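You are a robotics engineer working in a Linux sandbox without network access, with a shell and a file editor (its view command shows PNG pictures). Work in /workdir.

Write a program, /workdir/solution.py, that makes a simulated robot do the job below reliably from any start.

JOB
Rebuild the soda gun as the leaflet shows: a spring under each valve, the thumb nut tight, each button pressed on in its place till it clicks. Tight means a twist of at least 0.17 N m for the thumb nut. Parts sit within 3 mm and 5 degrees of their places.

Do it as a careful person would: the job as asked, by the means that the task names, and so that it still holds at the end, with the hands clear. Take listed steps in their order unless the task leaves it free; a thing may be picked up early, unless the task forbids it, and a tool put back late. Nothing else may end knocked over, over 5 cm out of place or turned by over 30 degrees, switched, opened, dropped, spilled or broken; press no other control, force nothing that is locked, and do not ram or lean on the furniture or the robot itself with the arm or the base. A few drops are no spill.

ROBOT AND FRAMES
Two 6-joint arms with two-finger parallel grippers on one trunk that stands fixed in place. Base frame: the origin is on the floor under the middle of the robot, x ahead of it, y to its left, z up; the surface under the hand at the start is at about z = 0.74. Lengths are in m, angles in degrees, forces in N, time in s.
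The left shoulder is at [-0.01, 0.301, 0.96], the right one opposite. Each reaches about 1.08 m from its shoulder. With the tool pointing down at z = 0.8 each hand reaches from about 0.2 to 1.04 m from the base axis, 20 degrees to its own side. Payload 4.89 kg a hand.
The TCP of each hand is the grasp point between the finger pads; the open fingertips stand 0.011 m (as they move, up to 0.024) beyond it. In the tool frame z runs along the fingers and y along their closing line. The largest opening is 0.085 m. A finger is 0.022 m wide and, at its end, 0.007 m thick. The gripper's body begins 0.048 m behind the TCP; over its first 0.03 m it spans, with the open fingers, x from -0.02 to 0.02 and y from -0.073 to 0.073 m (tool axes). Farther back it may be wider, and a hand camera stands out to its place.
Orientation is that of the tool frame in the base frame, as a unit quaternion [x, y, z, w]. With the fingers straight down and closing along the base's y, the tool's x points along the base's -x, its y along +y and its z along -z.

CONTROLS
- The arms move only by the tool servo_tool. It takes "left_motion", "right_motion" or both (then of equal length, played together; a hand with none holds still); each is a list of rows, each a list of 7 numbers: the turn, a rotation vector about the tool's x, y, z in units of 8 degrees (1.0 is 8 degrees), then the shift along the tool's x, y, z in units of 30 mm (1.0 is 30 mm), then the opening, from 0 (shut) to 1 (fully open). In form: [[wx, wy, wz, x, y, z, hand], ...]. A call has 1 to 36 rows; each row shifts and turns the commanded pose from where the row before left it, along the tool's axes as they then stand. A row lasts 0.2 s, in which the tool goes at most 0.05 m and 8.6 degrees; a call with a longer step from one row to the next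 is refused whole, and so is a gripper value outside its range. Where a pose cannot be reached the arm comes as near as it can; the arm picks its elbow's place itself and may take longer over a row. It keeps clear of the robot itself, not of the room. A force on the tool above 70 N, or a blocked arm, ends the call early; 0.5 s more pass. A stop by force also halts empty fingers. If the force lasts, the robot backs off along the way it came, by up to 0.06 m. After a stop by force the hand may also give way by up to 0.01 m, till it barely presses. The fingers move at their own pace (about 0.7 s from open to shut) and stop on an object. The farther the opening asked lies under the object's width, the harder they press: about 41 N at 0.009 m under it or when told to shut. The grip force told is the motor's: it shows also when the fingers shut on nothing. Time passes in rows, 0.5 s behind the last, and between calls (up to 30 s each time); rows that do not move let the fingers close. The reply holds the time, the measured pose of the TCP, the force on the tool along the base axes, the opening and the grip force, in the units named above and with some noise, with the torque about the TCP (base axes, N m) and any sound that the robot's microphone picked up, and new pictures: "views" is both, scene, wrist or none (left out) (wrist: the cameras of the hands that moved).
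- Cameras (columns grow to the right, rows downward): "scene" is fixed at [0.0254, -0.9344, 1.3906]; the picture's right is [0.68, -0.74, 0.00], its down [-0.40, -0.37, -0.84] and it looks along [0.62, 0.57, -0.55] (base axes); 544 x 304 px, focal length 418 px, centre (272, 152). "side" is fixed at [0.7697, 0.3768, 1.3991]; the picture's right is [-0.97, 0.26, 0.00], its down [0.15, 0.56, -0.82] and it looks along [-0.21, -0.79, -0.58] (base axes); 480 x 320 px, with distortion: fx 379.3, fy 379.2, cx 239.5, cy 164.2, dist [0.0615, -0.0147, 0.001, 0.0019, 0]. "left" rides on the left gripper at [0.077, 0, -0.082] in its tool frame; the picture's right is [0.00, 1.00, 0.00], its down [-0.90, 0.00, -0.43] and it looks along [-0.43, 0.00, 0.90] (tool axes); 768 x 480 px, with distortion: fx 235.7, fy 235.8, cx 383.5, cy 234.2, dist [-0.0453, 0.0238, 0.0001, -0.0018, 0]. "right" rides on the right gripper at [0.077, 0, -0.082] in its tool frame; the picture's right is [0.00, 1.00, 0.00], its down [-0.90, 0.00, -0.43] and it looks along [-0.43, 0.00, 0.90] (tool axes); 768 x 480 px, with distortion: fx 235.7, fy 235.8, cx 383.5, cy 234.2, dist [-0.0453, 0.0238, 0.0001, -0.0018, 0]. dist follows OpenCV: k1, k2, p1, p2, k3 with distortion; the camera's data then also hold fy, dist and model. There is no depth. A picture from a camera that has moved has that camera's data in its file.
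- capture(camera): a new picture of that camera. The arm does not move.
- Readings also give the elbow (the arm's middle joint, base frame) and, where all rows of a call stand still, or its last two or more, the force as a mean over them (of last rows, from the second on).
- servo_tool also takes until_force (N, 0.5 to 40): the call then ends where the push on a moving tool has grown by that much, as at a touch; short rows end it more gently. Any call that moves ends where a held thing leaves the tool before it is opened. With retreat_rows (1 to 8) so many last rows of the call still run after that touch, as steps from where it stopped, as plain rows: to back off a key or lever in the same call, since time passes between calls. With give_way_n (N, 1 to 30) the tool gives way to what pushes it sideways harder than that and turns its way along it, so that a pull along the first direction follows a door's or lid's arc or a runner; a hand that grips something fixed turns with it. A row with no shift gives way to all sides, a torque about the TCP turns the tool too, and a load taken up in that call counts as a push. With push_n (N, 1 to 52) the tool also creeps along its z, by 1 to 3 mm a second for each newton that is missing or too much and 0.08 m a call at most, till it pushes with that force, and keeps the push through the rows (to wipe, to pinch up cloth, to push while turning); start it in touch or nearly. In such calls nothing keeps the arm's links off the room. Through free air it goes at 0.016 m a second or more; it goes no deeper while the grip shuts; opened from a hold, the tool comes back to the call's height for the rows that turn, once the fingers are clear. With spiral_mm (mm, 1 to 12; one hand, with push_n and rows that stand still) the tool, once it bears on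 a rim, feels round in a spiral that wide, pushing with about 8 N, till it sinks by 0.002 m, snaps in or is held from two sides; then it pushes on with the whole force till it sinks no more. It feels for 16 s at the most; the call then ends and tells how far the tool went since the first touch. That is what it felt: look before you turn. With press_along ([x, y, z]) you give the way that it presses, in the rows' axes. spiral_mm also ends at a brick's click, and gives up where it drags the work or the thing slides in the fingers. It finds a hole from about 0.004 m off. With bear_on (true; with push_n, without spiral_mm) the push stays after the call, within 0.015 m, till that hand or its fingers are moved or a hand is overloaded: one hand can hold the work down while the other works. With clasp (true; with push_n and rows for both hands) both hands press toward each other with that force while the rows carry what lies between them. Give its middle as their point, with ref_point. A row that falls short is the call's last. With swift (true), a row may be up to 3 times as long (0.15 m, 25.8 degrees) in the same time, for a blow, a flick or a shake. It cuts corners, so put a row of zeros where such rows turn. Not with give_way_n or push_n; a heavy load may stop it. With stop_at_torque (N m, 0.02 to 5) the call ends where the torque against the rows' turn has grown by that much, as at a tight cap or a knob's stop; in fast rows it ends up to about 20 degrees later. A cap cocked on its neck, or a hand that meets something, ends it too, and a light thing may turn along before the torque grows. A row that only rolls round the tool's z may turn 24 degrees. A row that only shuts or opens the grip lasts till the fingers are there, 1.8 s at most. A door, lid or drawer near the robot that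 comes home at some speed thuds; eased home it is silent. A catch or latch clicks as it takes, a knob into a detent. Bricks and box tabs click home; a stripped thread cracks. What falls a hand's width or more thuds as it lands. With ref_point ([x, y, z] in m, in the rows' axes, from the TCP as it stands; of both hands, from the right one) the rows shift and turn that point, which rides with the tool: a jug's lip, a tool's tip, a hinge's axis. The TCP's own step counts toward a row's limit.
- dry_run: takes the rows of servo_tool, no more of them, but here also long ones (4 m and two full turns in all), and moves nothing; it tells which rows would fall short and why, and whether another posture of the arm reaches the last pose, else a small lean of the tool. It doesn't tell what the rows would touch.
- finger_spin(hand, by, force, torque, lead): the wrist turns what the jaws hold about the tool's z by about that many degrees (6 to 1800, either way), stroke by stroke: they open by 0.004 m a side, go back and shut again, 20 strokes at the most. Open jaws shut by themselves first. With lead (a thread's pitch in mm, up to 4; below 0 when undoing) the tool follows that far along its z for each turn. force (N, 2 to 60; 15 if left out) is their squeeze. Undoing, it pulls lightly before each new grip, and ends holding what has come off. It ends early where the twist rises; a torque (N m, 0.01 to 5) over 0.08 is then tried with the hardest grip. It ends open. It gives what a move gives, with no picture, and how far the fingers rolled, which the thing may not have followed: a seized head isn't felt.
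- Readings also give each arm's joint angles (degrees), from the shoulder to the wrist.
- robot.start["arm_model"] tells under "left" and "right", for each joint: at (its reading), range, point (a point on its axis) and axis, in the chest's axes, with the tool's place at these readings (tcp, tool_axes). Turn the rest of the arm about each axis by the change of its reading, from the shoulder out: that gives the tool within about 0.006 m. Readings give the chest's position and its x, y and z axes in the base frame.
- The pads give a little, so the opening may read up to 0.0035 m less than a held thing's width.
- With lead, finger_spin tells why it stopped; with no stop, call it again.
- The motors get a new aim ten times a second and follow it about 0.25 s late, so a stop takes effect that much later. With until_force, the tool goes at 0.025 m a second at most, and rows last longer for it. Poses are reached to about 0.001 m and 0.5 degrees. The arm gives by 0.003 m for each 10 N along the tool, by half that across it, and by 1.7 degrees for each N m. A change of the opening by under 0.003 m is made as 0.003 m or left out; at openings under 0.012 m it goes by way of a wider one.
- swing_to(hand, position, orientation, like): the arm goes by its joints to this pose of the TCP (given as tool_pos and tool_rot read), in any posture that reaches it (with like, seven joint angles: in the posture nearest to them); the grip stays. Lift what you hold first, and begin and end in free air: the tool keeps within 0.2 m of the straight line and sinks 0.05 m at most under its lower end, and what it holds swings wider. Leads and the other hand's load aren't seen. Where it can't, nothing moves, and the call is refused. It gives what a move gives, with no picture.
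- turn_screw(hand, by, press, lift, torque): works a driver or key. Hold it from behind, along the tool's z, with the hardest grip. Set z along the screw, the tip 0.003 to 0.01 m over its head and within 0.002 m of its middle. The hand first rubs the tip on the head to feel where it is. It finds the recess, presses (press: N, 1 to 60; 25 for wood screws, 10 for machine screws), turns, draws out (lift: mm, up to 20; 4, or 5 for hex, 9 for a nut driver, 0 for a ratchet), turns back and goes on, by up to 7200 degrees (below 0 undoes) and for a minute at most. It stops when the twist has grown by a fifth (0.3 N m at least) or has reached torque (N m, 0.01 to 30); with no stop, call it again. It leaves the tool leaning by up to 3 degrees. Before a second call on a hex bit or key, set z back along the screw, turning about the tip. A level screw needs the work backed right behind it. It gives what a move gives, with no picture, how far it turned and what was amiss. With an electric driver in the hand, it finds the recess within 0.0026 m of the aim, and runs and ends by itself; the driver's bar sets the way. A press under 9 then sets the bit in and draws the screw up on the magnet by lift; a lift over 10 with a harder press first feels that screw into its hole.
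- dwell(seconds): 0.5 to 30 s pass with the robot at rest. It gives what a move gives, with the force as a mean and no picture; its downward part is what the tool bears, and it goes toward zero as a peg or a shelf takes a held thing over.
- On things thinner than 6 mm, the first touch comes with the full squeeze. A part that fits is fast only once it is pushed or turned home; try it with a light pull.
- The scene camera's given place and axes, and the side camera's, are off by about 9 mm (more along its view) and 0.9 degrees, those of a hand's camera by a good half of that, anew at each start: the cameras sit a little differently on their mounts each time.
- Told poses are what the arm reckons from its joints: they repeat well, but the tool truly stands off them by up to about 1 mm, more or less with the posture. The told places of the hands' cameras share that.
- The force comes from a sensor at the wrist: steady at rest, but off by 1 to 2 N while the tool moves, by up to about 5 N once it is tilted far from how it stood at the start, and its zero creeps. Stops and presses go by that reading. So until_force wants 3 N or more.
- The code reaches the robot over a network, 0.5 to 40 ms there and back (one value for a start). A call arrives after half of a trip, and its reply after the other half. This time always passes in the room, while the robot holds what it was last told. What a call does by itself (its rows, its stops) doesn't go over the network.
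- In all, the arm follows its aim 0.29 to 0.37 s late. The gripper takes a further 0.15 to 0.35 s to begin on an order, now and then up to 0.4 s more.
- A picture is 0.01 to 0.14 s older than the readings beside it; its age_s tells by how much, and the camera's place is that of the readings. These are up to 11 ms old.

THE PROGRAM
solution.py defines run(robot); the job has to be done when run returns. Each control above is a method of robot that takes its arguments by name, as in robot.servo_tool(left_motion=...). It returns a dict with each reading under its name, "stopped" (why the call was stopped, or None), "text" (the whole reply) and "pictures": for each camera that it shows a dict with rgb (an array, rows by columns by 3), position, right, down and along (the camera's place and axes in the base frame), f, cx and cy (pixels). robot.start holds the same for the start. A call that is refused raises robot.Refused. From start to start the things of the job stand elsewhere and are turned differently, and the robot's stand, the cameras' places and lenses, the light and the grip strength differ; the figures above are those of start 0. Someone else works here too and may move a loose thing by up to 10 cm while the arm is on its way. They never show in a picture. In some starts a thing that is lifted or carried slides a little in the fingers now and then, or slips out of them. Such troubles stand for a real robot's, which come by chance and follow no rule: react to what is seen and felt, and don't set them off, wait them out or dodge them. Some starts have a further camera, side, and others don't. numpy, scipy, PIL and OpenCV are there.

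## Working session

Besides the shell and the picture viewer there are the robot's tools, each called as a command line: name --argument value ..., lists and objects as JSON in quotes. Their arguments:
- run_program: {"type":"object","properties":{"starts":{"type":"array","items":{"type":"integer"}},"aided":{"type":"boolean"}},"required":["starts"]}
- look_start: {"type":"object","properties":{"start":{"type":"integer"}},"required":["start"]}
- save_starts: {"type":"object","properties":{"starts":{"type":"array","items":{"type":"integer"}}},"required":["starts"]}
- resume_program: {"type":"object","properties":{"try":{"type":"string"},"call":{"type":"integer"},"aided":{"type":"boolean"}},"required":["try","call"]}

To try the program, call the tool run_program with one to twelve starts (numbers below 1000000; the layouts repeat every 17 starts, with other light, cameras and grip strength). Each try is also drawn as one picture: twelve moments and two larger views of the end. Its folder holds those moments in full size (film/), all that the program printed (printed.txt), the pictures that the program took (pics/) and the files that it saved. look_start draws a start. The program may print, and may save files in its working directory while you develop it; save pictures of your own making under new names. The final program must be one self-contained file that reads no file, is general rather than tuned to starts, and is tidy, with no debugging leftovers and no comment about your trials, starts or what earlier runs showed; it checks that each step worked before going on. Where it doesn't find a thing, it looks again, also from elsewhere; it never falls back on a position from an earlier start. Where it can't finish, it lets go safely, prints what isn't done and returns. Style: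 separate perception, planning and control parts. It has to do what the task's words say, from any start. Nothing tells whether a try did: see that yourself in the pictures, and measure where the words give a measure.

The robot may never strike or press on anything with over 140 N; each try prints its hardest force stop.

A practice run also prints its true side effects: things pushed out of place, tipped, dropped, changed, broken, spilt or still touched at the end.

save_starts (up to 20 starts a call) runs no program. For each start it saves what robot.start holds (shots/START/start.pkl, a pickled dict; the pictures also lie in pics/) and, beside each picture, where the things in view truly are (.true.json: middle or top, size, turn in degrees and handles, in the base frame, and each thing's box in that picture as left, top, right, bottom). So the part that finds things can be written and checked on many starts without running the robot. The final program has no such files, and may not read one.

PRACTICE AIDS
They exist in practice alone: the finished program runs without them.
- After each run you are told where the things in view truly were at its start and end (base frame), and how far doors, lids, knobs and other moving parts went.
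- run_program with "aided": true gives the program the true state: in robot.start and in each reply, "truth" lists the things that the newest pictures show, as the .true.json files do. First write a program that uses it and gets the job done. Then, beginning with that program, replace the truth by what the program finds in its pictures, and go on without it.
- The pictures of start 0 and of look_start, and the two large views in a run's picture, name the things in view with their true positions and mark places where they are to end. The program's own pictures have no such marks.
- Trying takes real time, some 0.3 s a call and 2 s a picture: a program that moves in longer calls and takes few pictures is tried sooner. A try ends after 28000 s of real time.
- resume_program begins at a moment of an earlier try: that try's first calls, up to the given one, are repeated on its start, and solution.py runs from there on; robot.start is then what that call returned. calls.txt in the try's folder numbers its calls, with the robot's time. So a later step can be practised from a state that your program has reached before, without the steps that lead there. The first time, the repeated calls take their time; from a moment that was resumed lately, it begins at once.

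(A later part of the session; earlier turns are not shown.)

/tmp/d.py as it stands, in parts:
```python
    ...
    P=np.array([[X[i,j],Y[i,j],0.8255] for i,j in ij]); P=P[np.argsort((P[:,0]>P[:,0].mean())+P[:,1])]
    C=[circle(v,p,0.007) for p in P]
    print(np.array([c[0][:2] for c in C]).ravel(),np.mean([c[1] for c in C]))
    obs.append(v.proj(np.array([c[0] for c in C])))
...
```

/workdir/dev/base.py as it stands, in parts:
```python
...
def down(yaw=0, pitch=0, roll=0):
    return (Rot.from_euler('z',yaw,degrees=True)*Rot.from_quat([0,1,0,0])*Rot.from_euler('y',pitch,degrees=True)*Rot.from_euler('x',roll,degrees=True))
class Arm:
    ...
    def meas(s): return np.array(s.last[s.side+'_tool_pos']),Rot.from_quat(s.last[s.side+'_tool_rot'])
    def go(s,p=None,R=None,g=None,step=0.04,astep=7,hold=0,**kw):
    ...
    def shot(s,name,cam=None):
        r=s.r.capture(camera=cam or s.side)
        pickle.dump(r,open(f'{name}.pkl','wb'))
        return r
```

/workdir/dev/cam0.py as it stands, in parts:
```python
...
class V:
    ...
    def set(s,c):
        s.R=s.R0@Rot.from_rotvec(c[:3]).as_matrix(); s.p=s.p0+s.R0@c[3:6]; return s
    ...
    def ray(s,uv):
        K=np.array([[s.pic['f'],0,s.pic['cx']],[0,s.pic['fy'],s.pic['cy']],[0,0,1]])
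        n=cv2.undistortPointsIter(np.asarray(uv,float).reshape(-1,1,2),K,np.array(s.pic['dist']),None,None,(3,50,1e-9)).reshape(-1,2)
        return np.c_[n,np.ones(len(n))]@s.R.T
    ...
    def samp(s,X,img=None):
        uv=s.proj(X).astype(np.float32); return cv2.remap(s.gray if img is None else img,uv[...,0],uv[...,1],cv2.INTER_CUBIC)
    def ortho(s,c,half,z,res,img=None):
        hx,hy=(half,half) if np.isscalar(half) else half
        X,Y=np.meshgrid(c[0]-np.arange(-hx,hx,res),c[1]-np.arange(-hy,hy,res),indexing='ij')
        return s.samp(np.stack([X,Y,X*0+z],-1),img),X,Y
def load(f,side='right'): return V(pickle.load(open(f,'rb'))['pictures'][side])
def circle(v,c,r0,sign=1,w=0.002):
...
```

```bash
cd /workdir; python3 - <<'E'
s=open('/tmp/d.py').read()
s=s.replace("    C=[circle(v,p,0.007) for p in P]","    M=np.array([[x,y,0.8255] for x in(.677,.704) for y in (-.294,-.269,-.244)]); D=P[:,None]-M[None]; d=np.linalg.norm(D,axis=2); P=M+np.median(D[d<.006],0)\n    C=[circle(v,p,0.0064,w=.0015) for p in P]").replace("print(np.array([c[0][:2]","0 and print(np.array([c[0][:2]")
open('/tmp/d.py','w').write(s)
E
python3 /tmp/d.py; cat > /tmp/e.py <<'E'
import pickle,json,numpy as np,cv2,glob
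for s in (0,17,34,1,18,6,23,1706,500004):
    d=pickle.load(open(f'shots/{s}/start.pkl','rb'))
    th={}
    for f in glob.glob(f'shots/{s}/pics/*.true.json'):
        for t in json.load(open(f))['things']:
            th[(t['name'],tuple(t['centre']))]=t
    print(s,s%17,list(d['pictures']),d['left_tool_pos'],d['right_tool_pos'],[(k[1],th[k]['tilt']) for k in sorted(th) if 'spool' in k[0] or 'plate' in k[0]])
E
python3 /tmp/e.py
```

```text
[-0.2721  0.4896  0.0469] [-0.8317  1.7291 -4.5744] tool [-0.3968 -0.8255  4.8752]
[[ 0.6776  0.6776  0.6775  0.7056  0.7055  0.7055]
 [-0.2947 -0.2687 -0.2428 -0.2946 -0.2687 -0.2427]
 [ 0.8251  0.8251  0.8251  0.8251  0.825   0.825 ]]
[[ 0.06  0.24  0.03 -0.08  0.04  0.06 -0.15  0.16 -0.02  0.12  0.08 -0.14 -0.12 -0.13 -0.14]
 [ 0.05 -0.11 -0.2   0.23 -0.08  0.26  0.02  0.05 -0.11  0.02 -0.02 -0.11 -0.22 -0.37  0.6 ]] 0.18657561759490698
[-0.2854  0.4792  0.0614] [ -0.7846   6.2636 -14.1561] tool [-0.4043 -0.7644 15.4756]
[[ 0.6776  0.6776  0.6775  0.7056  0.7055  0.7055]
 [-0.2947 -0.2687 -0.2428 -0.2946 -0.2687 -0.2427]
 [ 0.8357  0.8357  0.8358  0.8357  0.8356  0.8357]]
[[-0.02  0.14 -0.07 -0.14 -0.01  0.05 -0.18  0.11 -0.07  0.15  0.03 -0.21 -0.24 -5.5   5.25]
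 [ 0.03 -0.09 -0.23  0.22 -0.11  0.16  0.    0.04 -0.1   0.04  0.05  8.6  -5.65 -0.59  0.5 ]] 0.12291698403285571
[-0.0847  0.6165  0.0775] [-1.1992  2.3799 -4.935 ] tool [ 0.0369 -1.192   5.4803]
[[ 0.6775  0.6775  0.6774  0.7055  0.7055  0.7054]
 [-0.2947 -0.2687 -0.2427 -0.2946 -0.2687 -0.2427]
 [ 0.8254  0.8253  0.8253  0.8252  0.8251  0.8252]]
[[ 0.05  0.43 -0.06 -0.03 -0.15  0.22  0.02  0.25 -0.07  0.03 -0.03 -0.05 -0.11 -0.21 -0.06]
 [ 0.   -0.36 -0.44 -0.    0.18  0.14  0.02  0.16 -0.24 -0.02  0.05 -0.   -0.46 -0.43  0.53]] 0.06552148786867942
[-0.1852  0.4426  0.2003] [-0.8195  1.7047 -4.129 ] tool [-0.2281 -0.8138  4.4623]
[[ 0.6774  0.6774  0.6775  0.7054  0.7054  0.7055]
 [-0.2947 -0.2687 -0.2427 -0.2947 -0.2687 -0.2427]
 [ 0.8243  0.8244  0.8245  0.8243  0.824   0.8243]]
[[ 0.06  0.43 -0.08  0.15  0.    0.18 -0.    0.27 -0.11  0.   -0.01 -0.28  0.    0.28 -0.57]
 [-0.05 -0.11 -0.61 -0.04 -0.    0.13 -0.    0.12 -0.22  0.    0.04 -0.82 -0.   -0.44  0.48]] 0.03800523584651708
0 0 ['scene', 'right', 'left', 'side'] [0.5597, -0.0298, 1.0729] [0.4371, -0.5371, 1.1078] [((0.719, -0.11, 0.756), 0), ((0.441, -0.149, 0.754), 0), ((0.582, -0.084, 0.754), 0), ((0.615, -0.126, 0.754), 0), ((0.63, -0.163, 0.754), 0), ((0.704, -0.178, 0.746), 90), ((0.739, -0.175, 0.754), 0)]
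17 0 ['scene', 'right', 'left', 'side'] [0.4746, -0.0092, 1.1106] [0.4728, -0.5533, 1.1189] [((0.719, -0.11, 0.756), 0), ((0.441, -0.149, 0.754), 0), ((0.582, -0.084, 0.754), 0), ((0.615, -0.126, 0.754), 0), ((0.63, -0.163, 0.754), 0), ((0.704, -0.178, 0.746), 90), ((0.739, -0.175, 0.754), 0)]
34 0 ['scene', 'right', 'left', 'side'] [0.4716, -0.0495, 1.1329] [0.4277, -0.5554, 1.1307] [((0.719, -0.11, 0.756), 0), ((0.441, -0.149, 0.754), 0), ((0.582, -0.084, 0.754), 0), ((0.615, -0.126, 0.754), 0), ((0.63, -0.163, 0.754), 0), ((0.704, -0.178, 0.746), 90), ((0.739, -0.175, 0.754), 0)]
1 1 ['scene', 'right', 'left', 'side'] [0.4732, 0.0369, 1.1079] [0.5363, -0.5978, 1.1304] [((0.69, -0.065, 0.756), 0), ((0.465, -0.365, 0.754), 0), ((0.557, -0.033, 0.754), 0), ((0.584, -0.39, 0.754), 0), ((0.607, -0.259, 0.754), 0), ((0.661, -0.132, 0.746), 90), ((0.703, -0.489, 0.754), 0)]
18 1 ['scene', 'right', 'left', 'side'] [0.5601, -0.0148, 1.096] [0.548, -0.4676, 1.0753] [((0.69, -0.065, 0.756), 0), ((0.465, -0.365, 0.754), 0), ((0.557, -0.033, 0.754), 0), ((0.584, -0.39, 0.754), 0), ((0.607, -0.259, 0.754), 0), ((0.661, -0.132, 0.746), 90), ((0.703, -0.489, 0.754), 0)]
6 6 ['scene', 'right', 'left', 'side'] [0.4712, 0.0549, 1.109] [0.63, -0.4849, 1.1379] [((0.836, -0.079, 0.756), 0), ((0.644, -0.379, 0.754), 0), ((0.769, -0.014, 0.754), 0), ((0.846, -0.592, 0.754), 0), ((0.932, -0.302, 0.754), 0), ((0.967, -0.053, 0.754), 0), ((1.038, -0.045, 0.754), 0)]
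23 6 ['scene', 'right', 'left', 'side'] [0.5553, 0.0712, 1.0954] [0.5799, -0.5464, 1.0664] [((0.836, -0.079, 0.756), 0), ((0.644, -0.379, 0.754), 0), ((0.769, -0.014, 0.754), 0), ((0.846, -0.592, 0.754), 0), ((0.932, -0.302, 0.754), 0), ((0.967, -0.053, 0.754), 0), ((1.038, -0.045, 0.754), 0)]
1706 6 ['scene', 'right', 'left', 'side'] [0.5602, 0.0286, 1.0766] [0.6288, -0.4598, 1.0745] [((0.836, -0.079, 0.756), 0), ((0.644, -0.379, 0.754), 0), ((0.769, -0.014, 0.754), 0), ((0.846, -0.592, 0.754), 0), ((0.932, -0.302, 0.754), 0), ((0.967, -0.053, 0.754), 0), ((1.038, -0.045, 0.754), 0)]
500004 0 ['scene', 'right', 'left', 'side'] [0.4737, -0.0125, 1.135] [0.4077, -0.4375, 1.0544] [((0.719, -0.11, 0.756), 0), ((0.441, -0.149, 0.754), 0), ((0.582, -0.084, 0.754), 0), ((0.615, -0.126, 0.754), 0), ((0.63, -0.163, 0.754), 0), ((0.704, -0.178, 0.746), 90), ((0.739, -0.175, 0.754), 0)]
```

```bash
cd /workdir; cat > /tmp/f.py <<'E'
import sys; sys.path.insert(0,'/workdir/dev')
from cam0 import *
A=[];b=[];Ms=[]
for i in range(15):
    v=load(f'/workdir/runs/003_start0/c{i}.pkl'); r=pickle.load(open(f'/workdir/runs/003_start0/c{i}_r.pkl','rb'))
    R=Rot.from_quat(r['right_tool_rot']).as_matrix()
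    Ms.append(Rot.from_matrix(R.T@v.R0))
    A.append(np.c_[R,np.eye(3)]); b.append(v.p0-r['right_tool_pos'])
M=Rot.concatenate(Ms).mean(); print(M.as_matrix(), np.degrees([(M.inv()*m).as_rotvec() for m in Ms]).std(0))
A=[np.c_[load(f'/workdir/runs/003_start0/c{i}.pkl').R0@M.as_matrix().T,np.eye(3)] for i in range(15)]
x=np.linalg.lstsq(np.vstack(A),np.concatenate(b),rcond=None)[0]; print(x*1000); print(((np.vstack(A)@x-np.concatenate(b))*1000).reshape(-1,3).T.round(2))
for s in range(17):
    d=pickle.load(open(f'shots/{s}/start.pkl','rb'))
    out=[]
    for side in ('right','left'):
        v=V(d['pictures'][side]); R=v.R0@M.as_matrix().T
        out+=list((v.p0-R@x[:3]-d[side+'_tool_pos'])*1000)
        am=d['arm_model'][side]
        out+=list((np.array(d['chest position'])+am['tcp']-d[side+'_tool_pos'])*1000)
    print(s,np.round(out,1))
E
python3 /tmp/f.py
```

```text
[[ 0.0015 -0.9031 -0.4294]
 [ 1.      0.0017  0.0001]
 [ 0.0006 -0.4294  0.9031]] [0.0694 0.0647 0.0394]
[ 76.7949   0.0697 -81.7052   1.789    0.4124  -0.6446]
[[ 0.19 -0.1  -0.2   0.19 -0.    0.08 -0.   -0.16 -0.19 -0.1   0.33 -0.15 -0.23 -0.12  0.49]
 [-0.08  0.19  0.02  0.18 -0.1   0.13 -0.12  0.05  0.01  0.1   0.04  0.1  -0.14 -0.12 -0.26]
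 [-0.05 -0.04 -0.14  0.05  0.06 -0.   -0.07 -0.07 -0.13  0.17 -0.21  0.27 -0.3   0.25  0.22]]
0 [ 1.6  0.5 -0.9 -0.3  0.1 -0.3 -1.8 -0.3  0.1 -0.1 -0.1  0. ]
1 [ 0.7 -2.5 -0.5 -0.1 -0.3  0.1 -0.8  1.6  0.3  0.  -0.3 -0. ]
2 [-1.   1.7 -0.8 -0.2 -0.3 -0.   0.6 -1.8  0.6  0.  -0.2  0.3]
3 [ 1.3 -0.3 -0.7 -0.1 -0.4 -0.1 -1.6 -0.2 -0.2 -0.1 -0.2 -0.3]
4 [ 1.7  0.4 -0.8 -0.1 -0.1 -0.1 -1.5 -0.2  0.3  0.3 -0.3 -0. ]
5 [-0.5  1.6 -0.7 -0.1 -0.4  0.  -0.2 -1.7  0.1  0.1 -0.4  0.1]
6 [ 1.7  1.1 -1.9 -0.1  0.   0.2 -1.5 -1.7 -0.  -0.2 -0.2  0.1]
7 [ 2.8 -0.8 -1.8  0.  -0.1  0.3 -1.8  0.9  0.1  0.3 -0.1  0.1]
8 [ 1.7  0.5 -0.6 -0.2 -0.3 -0.1 -1.6 -0.7  0.3  0.1 -0.3  0. ]
9 [-3.1 -0.5 -1.  -0.4 -0.2  0.2  1.6  0.  -0.4 -0.2  0.  -0.2]
10 [ 1.8 -0.1 -0.3  0.  -0.2  0.1 -1.7 -0.4  0.4  0.  -0.3  0.3]
11 [ 2.2  0.5 -0.1  0.1 -0.1  0.2 -2.2 -0.8  0.2 -0.1  0.   0. ]
12 [ 1.2  1.  -0.6 -0.2 -0.2  0.1 -1.2 -1.3  0.1  0.1 -0.3  0.1]
13 [-0.9 -1.5 -0.7  0.1 -0.3 -0.1  1.3  0.9  0.2  0.1 -0.5  0. ]
14 [ 1.8 -0.3 -0.6  0.   0.   0.  -1.9  0.4  0.1  0.   0.   0.1]
15 [-0.1 -2.3 -0.8 -0.3 -0.3 -0.2 -0.1  1.6  0.1  0.1 -0.2  0. ]
16 [ 0.1 -2.2 -0.7  0.2  0.   0.3 -0.2  1.8  0.1  0.2  0.   0.2]
```

```bash
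cd /workdir; cat > /tmp/g.py <<'E'
import sys; sys.path.insert(0,'/workdir/dev')
from cam0 import *
corr=np.r_[np.radians([-0.2721,0.4896,0.0469]),np.array([-0.8317,1.7291,-4.5744])/1000]
def show(v,c,half,z,res,name):
    o,X,Y=v.ortho(c,half,z,res,v.rgb)
    o=(255*(o/255.)**.7).astype(np.uint8)[...,::-1].copy()
    for x in np.arange(0,1.3,0.02):
        i=int(round((X[0,0]-x)/res)); 
        if 0<=i<o.shape[0]: cv2.line(o,(0,i),(12,i),(0,255,255),1); cv2.putText(o,f'{x:.2f}',(14,i+4),0,.35,(0,255,255))
    for y in np.arange(-1,1,0.02):
        j=int(round((Y[0,0]-y)/res)); 
        if 0<=j<o.shape[1]: cv2.line(o,(j,0),(j,12),(0,255,255),1); cv2.putText(o,f'{y:.2f}',(j-18,24),0,.35,(0,255,255))
    return o
L=lambda f:load('/workdir/runs/'+f+'.pkl').set(corr)
a=show(L('003_start0/c4'),(0.70,-0.30),(0.11,0.26),0.825,0.0004,'a')
b=show(L('003_start0/c4'),(0.70,-0.30),(0.13,0.26),0.744,0.0004,'a')
cv2.imwrite('/tmp/m1.png',np.vstack([a,b]))
# side views of the hand
v=load('/workdir/runs/003_start0/h0.pkl','left'); ims=[]
for k in range(3):
    v=load(f'/workdir/runs/003_start0/h{k}.pkl','left'); res=.0004
    Z,X=np.meshgrid(np.arange(1.10,0.91,-res),np.arange(0.56,0.34,-res),indexing='ij')
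    o=v.samp(np.stack([X,X*0-0.3,Z],-1),v.rgb); o=(255*(o/255.)**.5).astype(np.uint8)[...,::-1].copy()
    for t in range(-100,101,20): cv2.line(o,(275+int(t*2.5),0),(275+int(t*2.5),475),(0,120,120),1); cv2.putText(o,str(t),(265+int(t*2.5),470),0,.35,(0,255,255))
    for t in range(-20,150,20): cv2.line(o,(0,375-int(t*2.5)),(550,375-int(t*2.5)),(0,120,120),1); cv2.putText(o,str(t),(0,375-int(t*2.5)),0,.35,(0,255,255))
    ims.append(o)
cv2.imwrite('/tmp/m2.png',np.hstack(ims))
E
python3 /tmp/g.py
```

```text
(no output)
```

View /tmp/m1.png

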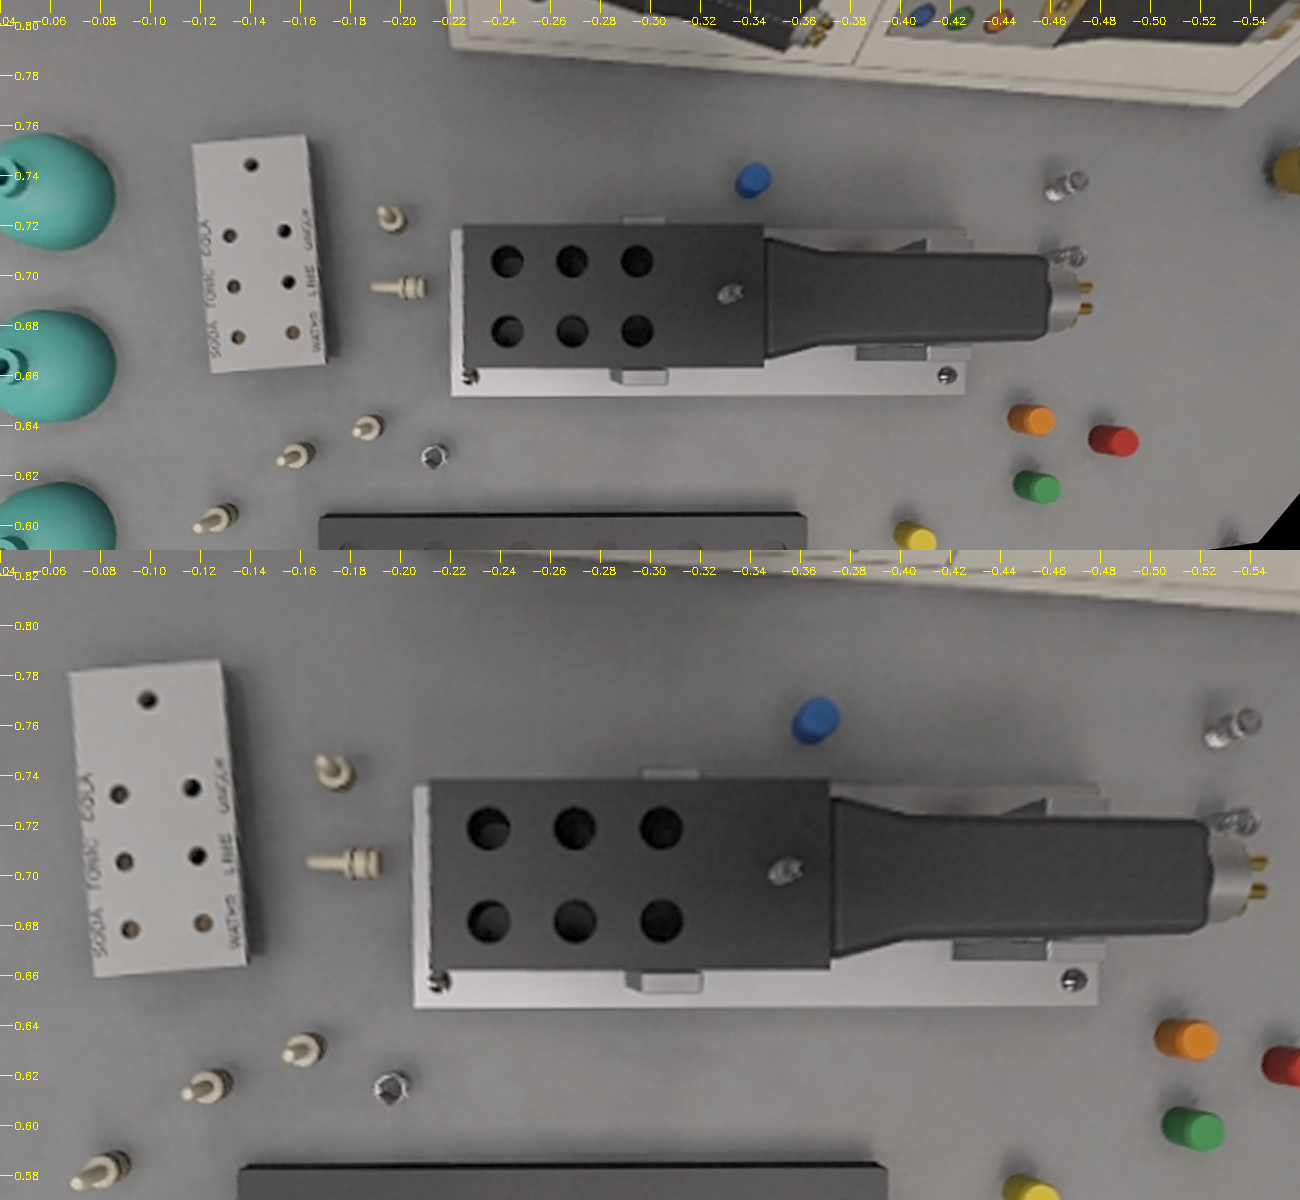

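View /tmp/m2.png

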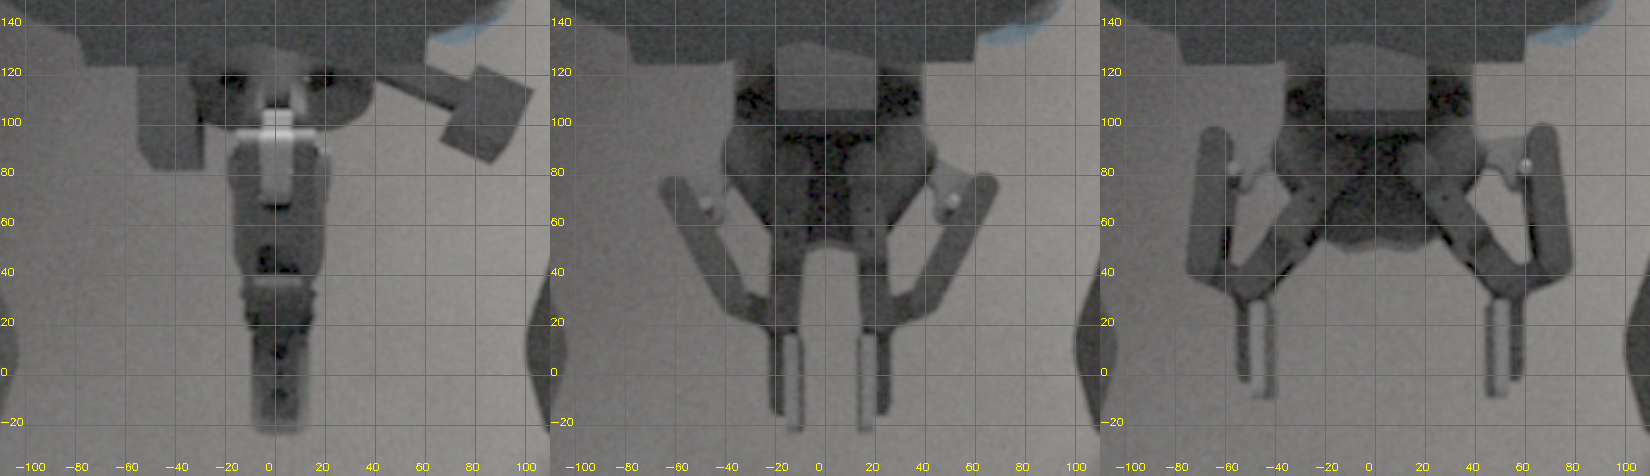

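```bash
cd /workdir; cat > /tmp/h.py <<'E'
import sys; sys.path.insert(0,'/workdir/dev')
from cam0 import *
corr=np.r_[np.radians([-0.2721,0.4896,0.0469]),np.array([-0.8317,1.7291,-4.5744])/1000]
L=lambda f:load('/workdir/runs/'+f+'.pkl').set(corr)
def px(x,y,ox=0,oy=0): return [767.5-(x-ox+.5)/1.1,479.5-(y-oy+.5)/1.1]
def tri(obs):
    A=0;b=0
    for v,uv in obs:
        d=v.ray([uv])[0]; d/=np.linalg.norm(d); M=np.eye(3)-np.outer(d,d); A=A+M; b=b+M@v.p
    return np.linalg.solve(A,b)
a=[L(f'002_start0/a{i}') for i in range(14)]
BL=tri([(a[1],px(1189,291,847)),(a[2],px(363,858,0,530)),(a[3],px(1098,858,847,530)),(a[5],px(1201,1331,847,1060))])
BR=tri([(a[1],px(1478,310,847)),(a[2],px(735,882,0,530)),(a[3],px(1453,882,847,530)),(a[4],px(637,1353,0,1060))])
print(BL,BR,np.linalg.norm(BL-BR))
e=(BR-BL)/np.linalg.norm(BR-BL); n=np.cross([0,0,1],e)
for v,uv in((a[1],px(1553,55,847)),(a[3],px(1510,590,847,530))):
    d=v.ray([uv])[0]; t=(BR-v.p)@e/(d@e); P=v.p+t*d; print(P,(P-BR)@n,P[2]-BR[2],np.degrees(np.arctan2(P[2]-BR[2],(P-BR)@n)),np.linalg.norm(P-BR))
def plane(v,o,e1,e2,r1,r2,res):
    A,B=np.meshgrid(np.arange(*r1,res),np.arange(r2[1],r2[0],-res))
    im=v.samp(o+A[...,None]*e1+B[...,None]*e2,v.rgb); im=(255*(im/255.)**.6).astype(np.uint8)[...,::-1].copy(); return im
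def grid(im,r1,r2,res,st):
    for t in np.arange(np.ceil(r1[0]/st)*st,r1[1],st): j=int(round((t-r1[0])/res)); cv2.line(im,(j,0),(j,10),(0,255,255)); cv2.putText(im,f'{t*1000:.0f}',(j-8,22),0,.35,(0,255,255))
    for t in np.arange(np.ceil(r2[0]/st)*st,r2[1],st): j=int(round((r2[1]-t)/res)); cv2.line(im,(0,j),(10,j),(0,255,255)); cv2.putText(im,f'{t*1000:.0f}',(12,j+4),0,.35,(0,255,255))
    return im
up=n*np.cos(np.radians(52))+np.array([0,0,1])*np.sin(np.radians(52))
r1,r2=(-.03,.45),(-.02,.36)
cv2.imwrite('/tmp/m1.png',np.hstack([grid(plane(v,BL,e,up,r1,r2,.0006),r1,r2,.0006,.02) for v in(a[1],a[3])]))
r1,r2=(-.025,.025),(-.015,.035);ims=[]
Y=np.array([0,-1.,0]);Z=np.array([0,0,1.]);X=np.array([1.,0,0])
ims.append(grid(plane(a[9],np.array([.704,-.178,.746]),Y,X,r1,(-.025,.025),.0001),r1,(-.025,.025),.0001,.005))
ims.append(grid(plane(a[10],np.array([.704,-.178,.746]),Y,X,r1,(-.025,.025),.0001),r1,(-.025,.025),.0001,.005))
ims.append(grid(plane(a[5],np.array([.6915,-.3297,.825]),Y,Z,r1,r2,.0001),r1,r2,.0001,.005))
c9=L('003_start0/c9')
ims.append(grid(plane(c9,np.array([.6915,-.3297,.825]),-X,Z,r1,r2,.0001),r1,r2,.0001,.005))
ims.append(grid(plane(L('003_start0/c6'),np.array([.6915,-.3297,.825]),Y,X,r1,(-.025,.025),.0001),r1,(-.025,.025),.0001,.005))
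ims.append(grid(plane(a[12],np.array([.765,-.657,.756]),Y,X,r1,(-.025,.025),.0001),r1,(-.025,.025),.0001,.005))
ims=[i[:500,:500] for i in ims]
cv2.imwrite('/tmp/m2.png',np.vstack([np.hstack(ims[:3]),np.hstack(ims[3:])]))
# plate holes
v=a[9]; c=np.array([.719,-.110,.759]); t=np.radians(5); u=np.array([np.cos(t),np.sin(t),0]); w=np.array([-u[1],u[0],0])
H=[c+u*i+w*j for i in(-.042,-.016,.010) for j in(-.014,.014)]+[c+u*.046]
for v in (a[9],a[8],L('003_start0/c4')):
    C=[circle(v,h,.0033,w=.002) for h in H]; P=np.array([k[0] for k in C]); print(((P-P[:6].mean(0))@np.c_[u,w]*1000).T.round(2),np.round([k[1]*1000 for k in C],2),P[:6].mean(0))
E
python3 /tmp/h.py
```

```text
[ 0.8331 -0.2059  0.7435] [ 0.8013 -0.6269  0.7434] 0.4221919491746306
[ 0.9726 -0.6399  0.9963] 0.17173150861253147 0.2529041500800987 55.822008243778654 0.305699576597126
[ 0.9619 -0.6391  0.9841] 0.1610530523197642 0.2407123162700987 56.21476225770919 0.2896213298383105
[[-25.95 -25.82  -0.05   0.16  25.75  25.92  60.59]
 [-13.71  14.03 -13.9   13.91 -14.1   13.77  -0.31]] [3.65 3.65 3.63 3.61 3.63 3.59 3.55] [ 0.7049 -0.1114  0.759 ]
[[-25.94 -25.8   -0.05   0.09  25.78  25.93  60.66]
 [-13.82  14.1  -13.93  13.89 -14.05  13.81  -0.3 ]] [3.58 3.67 3.61 3.53 3.45 3.58 3.5 ] [ 0.7048 -0.1111  0.759 ]
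[[-25.82 -25.84  -0.2    0.03  25.91  25.92  60.74]
 [-13.9   13.98 -13.9   14.01 -14.    13.82  -0.23]] [3.6  3.58 3.43 3.51 3.5  3.55 3.44] [ 0.7047 -0.1117  0.759 ]
```

View /tmp/m1.png

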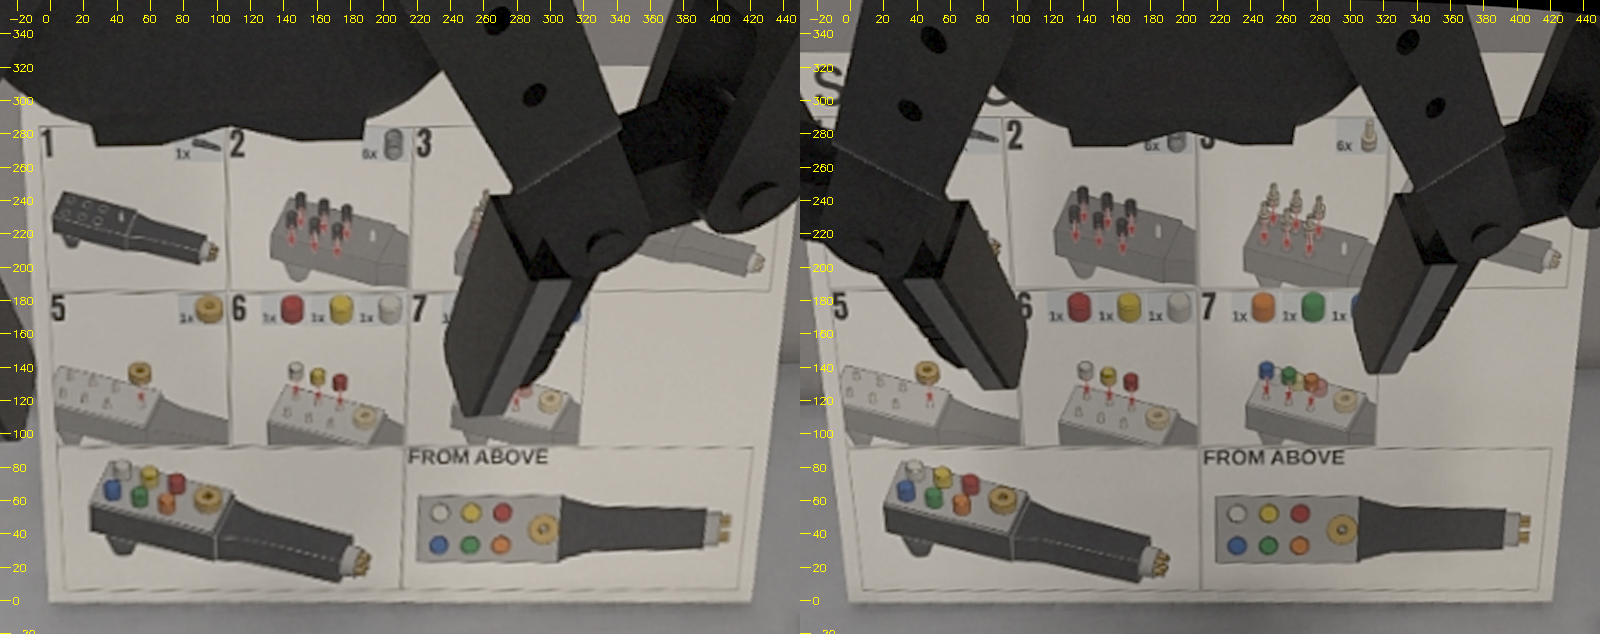

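View /tmp/m2.png

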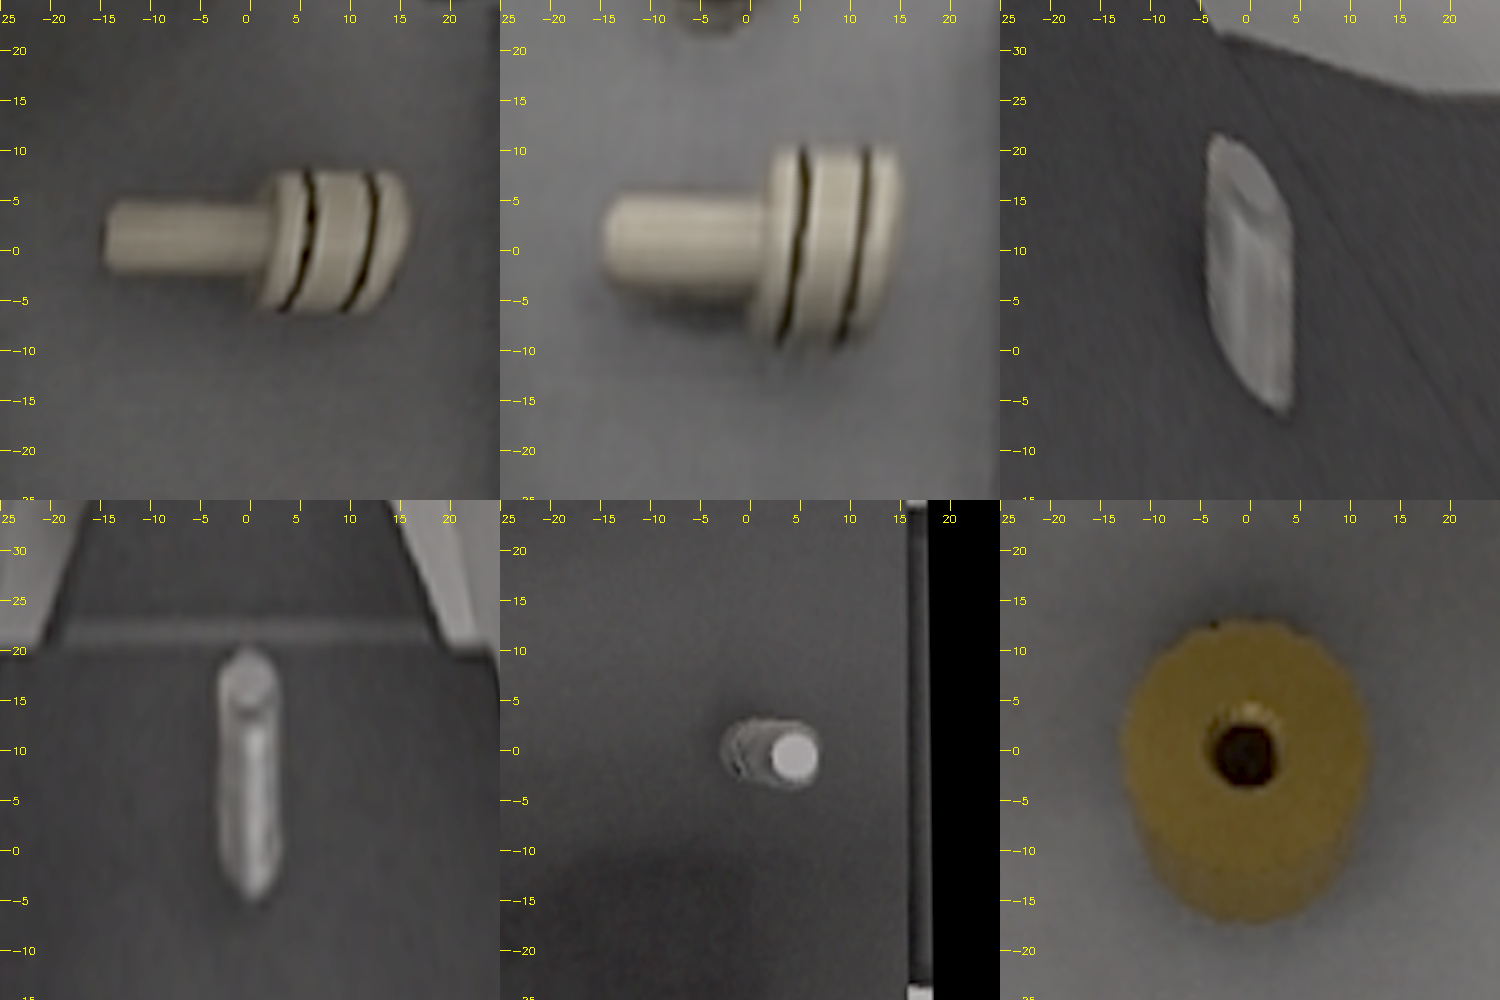

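```bash
cd /workdir; cat > dev/e3.py <<'E'
def run(robot):
    a=Arm(robot,'right'); l=Arm(robot,'left')
    l.go([0.45,0.25,1.1],down(0))
    a.go([0.68,-0.27,0.95],down(0))
    a.go([0.68,-0.27,0.88],down(0),g=0.25)
    for k in range(3):
        r=robot.dwell(seconds=0.5); print(r['right_tool_pos'],r['right_tool_rot'])
    for ax in range(3):
        for d in (0.3,0.3,0.3,-0.3,-0.3,-0.3,1,-1):
            p=a.p.copy(); p[ax]+=d/1000; a.go(p)
    for d in (-10,-10,10,10):
        p=a.p.copy(); p[2]+=d/1000; a.go(p,step=0.003)
    for d in (0.2,0.2,0.2,-0.6):
        a.go(R=a.R*Rot.from_euler('z',d,degrees=True))
    e=np.array([1.79,0.41,0])/1000
    def fine(p,R):
        a.go(p,R,hold=1)
        for k in range(2):
            er=np.array(p)-a.meas()[0]
            if np.abs(er).max()<0.00025: break
            a.go(a.p+er)
    B=[np.array([x,y,0.825])-e for x in (0.6776,0.7055) for y in(-0.2947,-0.2687,-0.2427)]
    T=0.024
    def pick(xy,z,g,name,yaw=0):
        a.go([a.p[0],a.p[1],0.91]); a.go([xy[0],xy[1],0.91],down(yaw),g=g)
        fine([xy[0],xy[1],0.805],down(yaw)); a.shot(name+'_pre')
        a.go([a.p[0],a.p[1],z+T],step=0.02); r=a.go(g=0); print(r.get('sound'))
        a.go([a.p[0],a.p[1],0.91]); 
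    def put(b,low,depth,name,g):
        a.go([b[0],b[1],0.91],down(0)); fine([b[0],b[1],0.825+T+low+0.004],down(0)); a.shot(name+'_held')
        a.go(a.p-[0,0,0.004+depth],step=0.002,until_force=4); print(a.last['text'])
        a.go(g=g); a.go([a.p[0],a.p[1],0.91]); a.go(a.p+[0.07,0,0]); a.shot(name+'_done')
    pick(np.array([0.536,-0.488])-e[:2],0.747,0.28,'sp0'); put(B[0],0.007,0.006,'sp0',0.2)
    pick(np.array([0.484,-0.487])-e[:2],0.747,0.28,'sp1'); put(B[1]+[0.0015,0,0],0.007,0.006,'sp1',0.2)
    pick(np.array([0.441,-0.149])-e[:2],0.755,0.24,'v0'); put(B[0],0.015,0.012,'v0',0.16)
    pick(np.array([0.582,-0.084])-e[:2],0.755,0.24,'v1'); put(B[2],0.015,0.012,'v1',0.16)
    a.go([0.64,-0.27,0.88],down(0,-30)); a.shot('side')
    a.go([0.64,-0.27,0.90],down(0),g=0)
    a.go(B[0]+[0,0,T+0.025]); 
    for k in range(16):
        a.go(a.p-[0,0,0.001 if k else 0.008],hold=2,until_force=10)
        if a.last['stopped']: break
    a.go([a.p[0],a.p[1],0.91])
E
cat dev/base.py dev/e3.py > solution.py
```

```text
(no output)
```

run_program --starts '[0]'

```text
start 0: the program ran to its end; ended at 145 s after 135 calls; force stops 0; side effects: none; picture: runs/005_start0/film.png
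truly, at the start (base frame, m): valve spring middle [0.536, -0.488, 0.748], turned -18.0 degrees; valve spool middle [0.441, -0.149, 0.754], turned -104.0 degrees; valve spring middle [0.614, -0.198, 0.748], turned -177.0 degrees; valve spool middle [0.63, -0.163, 0.754], turned 110.0 degrees; valve spring middle [0.561, -0.625, 0.748], turned 109.0 degrees; valve spool middle [0.582, -0.084, 0.754], turned -86.0 degrees; valve spring middle [0.717, -0.529, 0.748], turned -118.0 degrees; valve spool middle [0.739, -0.175, 0.754], turned -38.0 degrees; valve spring middle [0.484, -0.487, 0.748], turned -38.0 degrees; valve spool middle [0.704, -0.178, 0.746], turned 179.0 degrees; valve spring middle [0.756, -0.53, 0.748], turned 31.0 degrees; valve spool middle [0.615, -0.126, 0.754], turned 86.0 degrees; button plate middle [0.719, -0.11, 0.756], turned 5.0 degrees; thumb nut middle [0.765, -0.657, 0.748], turned 96.0 degrees; white push button middle [0.399, -0.498, 0.747], turned -150.0 degrees; yellow push button middle [0.57, -0.451, 0.747], turned 4.0 degrees
truly, at the end (base frame, m): valve spring middle [0.676, -0.294, 0.805], turned -20.0 degrees; valve spool middle [0.669, -0.295, 0.829], turned -92.0 degrees; valve spring middle [0.614, -0.198, 0.748], turned -177.0 degrees; valve spool middle [0.63, -0.163, 0.754], turned 110.0 degrees; valve spring middle [0.561, -0.625, 0.748], turned 109.0 degrees; valve spool middle [0.67, -0.243, 0.833], turned -84.0 degrees; valve spring middle [0.717, -0.529, 0.748], turned -118.0 degrees; valve spool middle [0.739, -0.175, 0.754], turned -38.0 degrees; valve spring middle [0.675, -0.269, 0.829], turned -62.0 degrees; valve spool middle [0.704, -0.178, 0.746], turned 179.0 degrees; valve spring middle [0.756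, -0.53, 0.748], turned 31.0 degrees; valve spool middle [0.615, -0.126, 0.754], turned 86.0 degrees; button plate middle [0.719, -0.11, 0.756], turned 5.0 degrees; thumb nut middle [0.765, -0.657, 0.748], turned 96.0 degrees; white push button middle [0.399, -0.498, 0.747], turned -150.0 degrees; yellow push button middle [0.57, -0.451, 0.747], turned 4.0 degrees
 118.4
right go [ 0.7465 -0.2434  0.91  ] err [-0.7  0.1 -0.2] [ 0.11  0.23 -0.11] F [-0.4, 0.2, 0.0] w 0.014 0.0 None t 119.5
right go [ 0.64 -0.27  0.88] err [-0.9  0.3  0.4] [ 0.3  -0.13 -0.2 ] F [0.0, -0.3, 0.1] w 0.014 0.2 None t 121.1
right go [ 0.64 -0.27  0.9 ] err [-0.6 -0.2  0.5] [ 0.34  0.23 -0.11] F [0.0, -0.3, -0.2] w 0.0 33.9 None t 122.8
right go [ 0.6758 -0.2951  0.874 ] err [-0.6 -0.2  0.1] [ 0.23  0.34 -0.11] F [-0.4, 0.3, 0.2] w 0.0 32.9 None t 123.8
right go [ 0.6758 -0.2951  0.866 ] err [-1.1 -0.5  0. ] [ 0.34  0.23 -0.11] F [0.4, 0.5, -0.2] w 0.0 33.4 None t 125.2
right go [ 0.6758 -0.2951  0.865 ] err [-0.9 -0.4  0.1] [ 0.34  0.23 -0.11] F [0.2, 0.4, 0.1] w 0.0 33.4 None t 126.4
right go [ 0.6758 -0.2951  0.864 ] err [-0.7 -0.5  0.2] [ 0.34  0.23 -0.11] F [0.2, 0.5, 0.1] w 0.0 33.4 None t 127.7
right go [ 0.6758 -0.2951  0.863 ] err [-0.8 -0.6 -0.2] [ 0.34  0.23 -0.11] F [-0.1, -0.3, 0.4] w 0.0 33.0 None t 128.9
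right go [ 0.6758 -0.2951  0.862 ] err [-0.8 -0.5 -0.1] [ 0.34  0.23 -0.11] F [0.0, 0.0, 0.3] w 0.0 33.3 None t 130.1
right go [ 0.6758 -0.2951  0.861 ] err [-1.  -0.6  0.2] [ 0.34  0.23 -0.11] F [0.0, -0.1, 0.1] w 0.0 33.4 None t 131.3
right go [ 0.6758 -0.2951  0.86  ] err [-0.8 -0.4  0.1] [ 0.34  0.23 -0.11] F [-0.2, -0.3, 0.2] w 0.0 33.2 None t 132.6
right go [ 0.6758 -0.2951  0.859 ] err [-0.2  0.3  0.1] [ 0.34  0.23 -0.11] F [-0.3, -0.7, 0.1] w 0.0 33.0 None t 133.8
right go [ 0.6758 -0.2951  0.858 ] err [-0.1  0.   0.1] [ 0.34  0.23 -0.11] F [-0.5, -0.6, 0.3] w 0.0 30.5 None t 135.0
right go [ 0.6758 -0.2951  0.857 ] err [-0.1  0.1  0.9] [ 0.34  0.23 -0.11] F [-0.3, -0.5, 2.5] w 0.0 30.4 None t 136.3
right go [ 0.6758 -0.2951  0.856 ] err [-0.3 -0.6  1.7] [ 0.34  0.11 -0.11] F [0.7, -0.2, 4.5] w 0.0 30.7 None t 137.5
right go [ 0.6758 -0.2951  0.855 ] err [-0.  -0.5  2.5] [ 0.34  0.11 -0.11] F [-0.5, 0.1, 6.5] w 0.0 30.9 None t 138.7
right go [ 0.6758 -0.2951  0.854 ] err [ 0.1 -0.4  3.4] [ 0.34  0.23 -0.11] F [-1.2, -0.3, 9.5] w 0.0 30.7 None t 139.9
right go [ 0.6758 -0.2951  0.853 ] err [ 0.1 -0.4  4.4] [ 0.34  0.23 -0.11] F [-1.2, -0.2, 9.4] w 0.0 30.8 None t 141.2
right go [ 0.6758 -0.2951  0.852 ] err [0.2 0.2 5.6] [ 0.46  0.11 -0.11] F [-0.3, -0.7, 11.4] w 0.0 31.2 None t 142.4
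right go [ 0.6758 -0.2951  0.851 ] err [0.2 0.  6.5] [ 0.34  0.   -0.11] F [-0.6, 0.9, 13.6] w 0.0 30.5 None t 143.6
right go [ 0.6758 -0.2951  0.91  ] err [-0.8  0.   0.3] [ 0.34  0.11 -0.11] F [-0.1, -0.2, -0.1] w 0.0 33.3 None t 144.7
```

```bash
cd /workdir/runs/004*; grep -E '^(right go|left go|\[|stopp|sound|None)' printed.txt | cut -c10-135
```

```text
bash: cd: /workdir/runs/004*: No such file or directory
grep: printed.txt: No such file or directory
```

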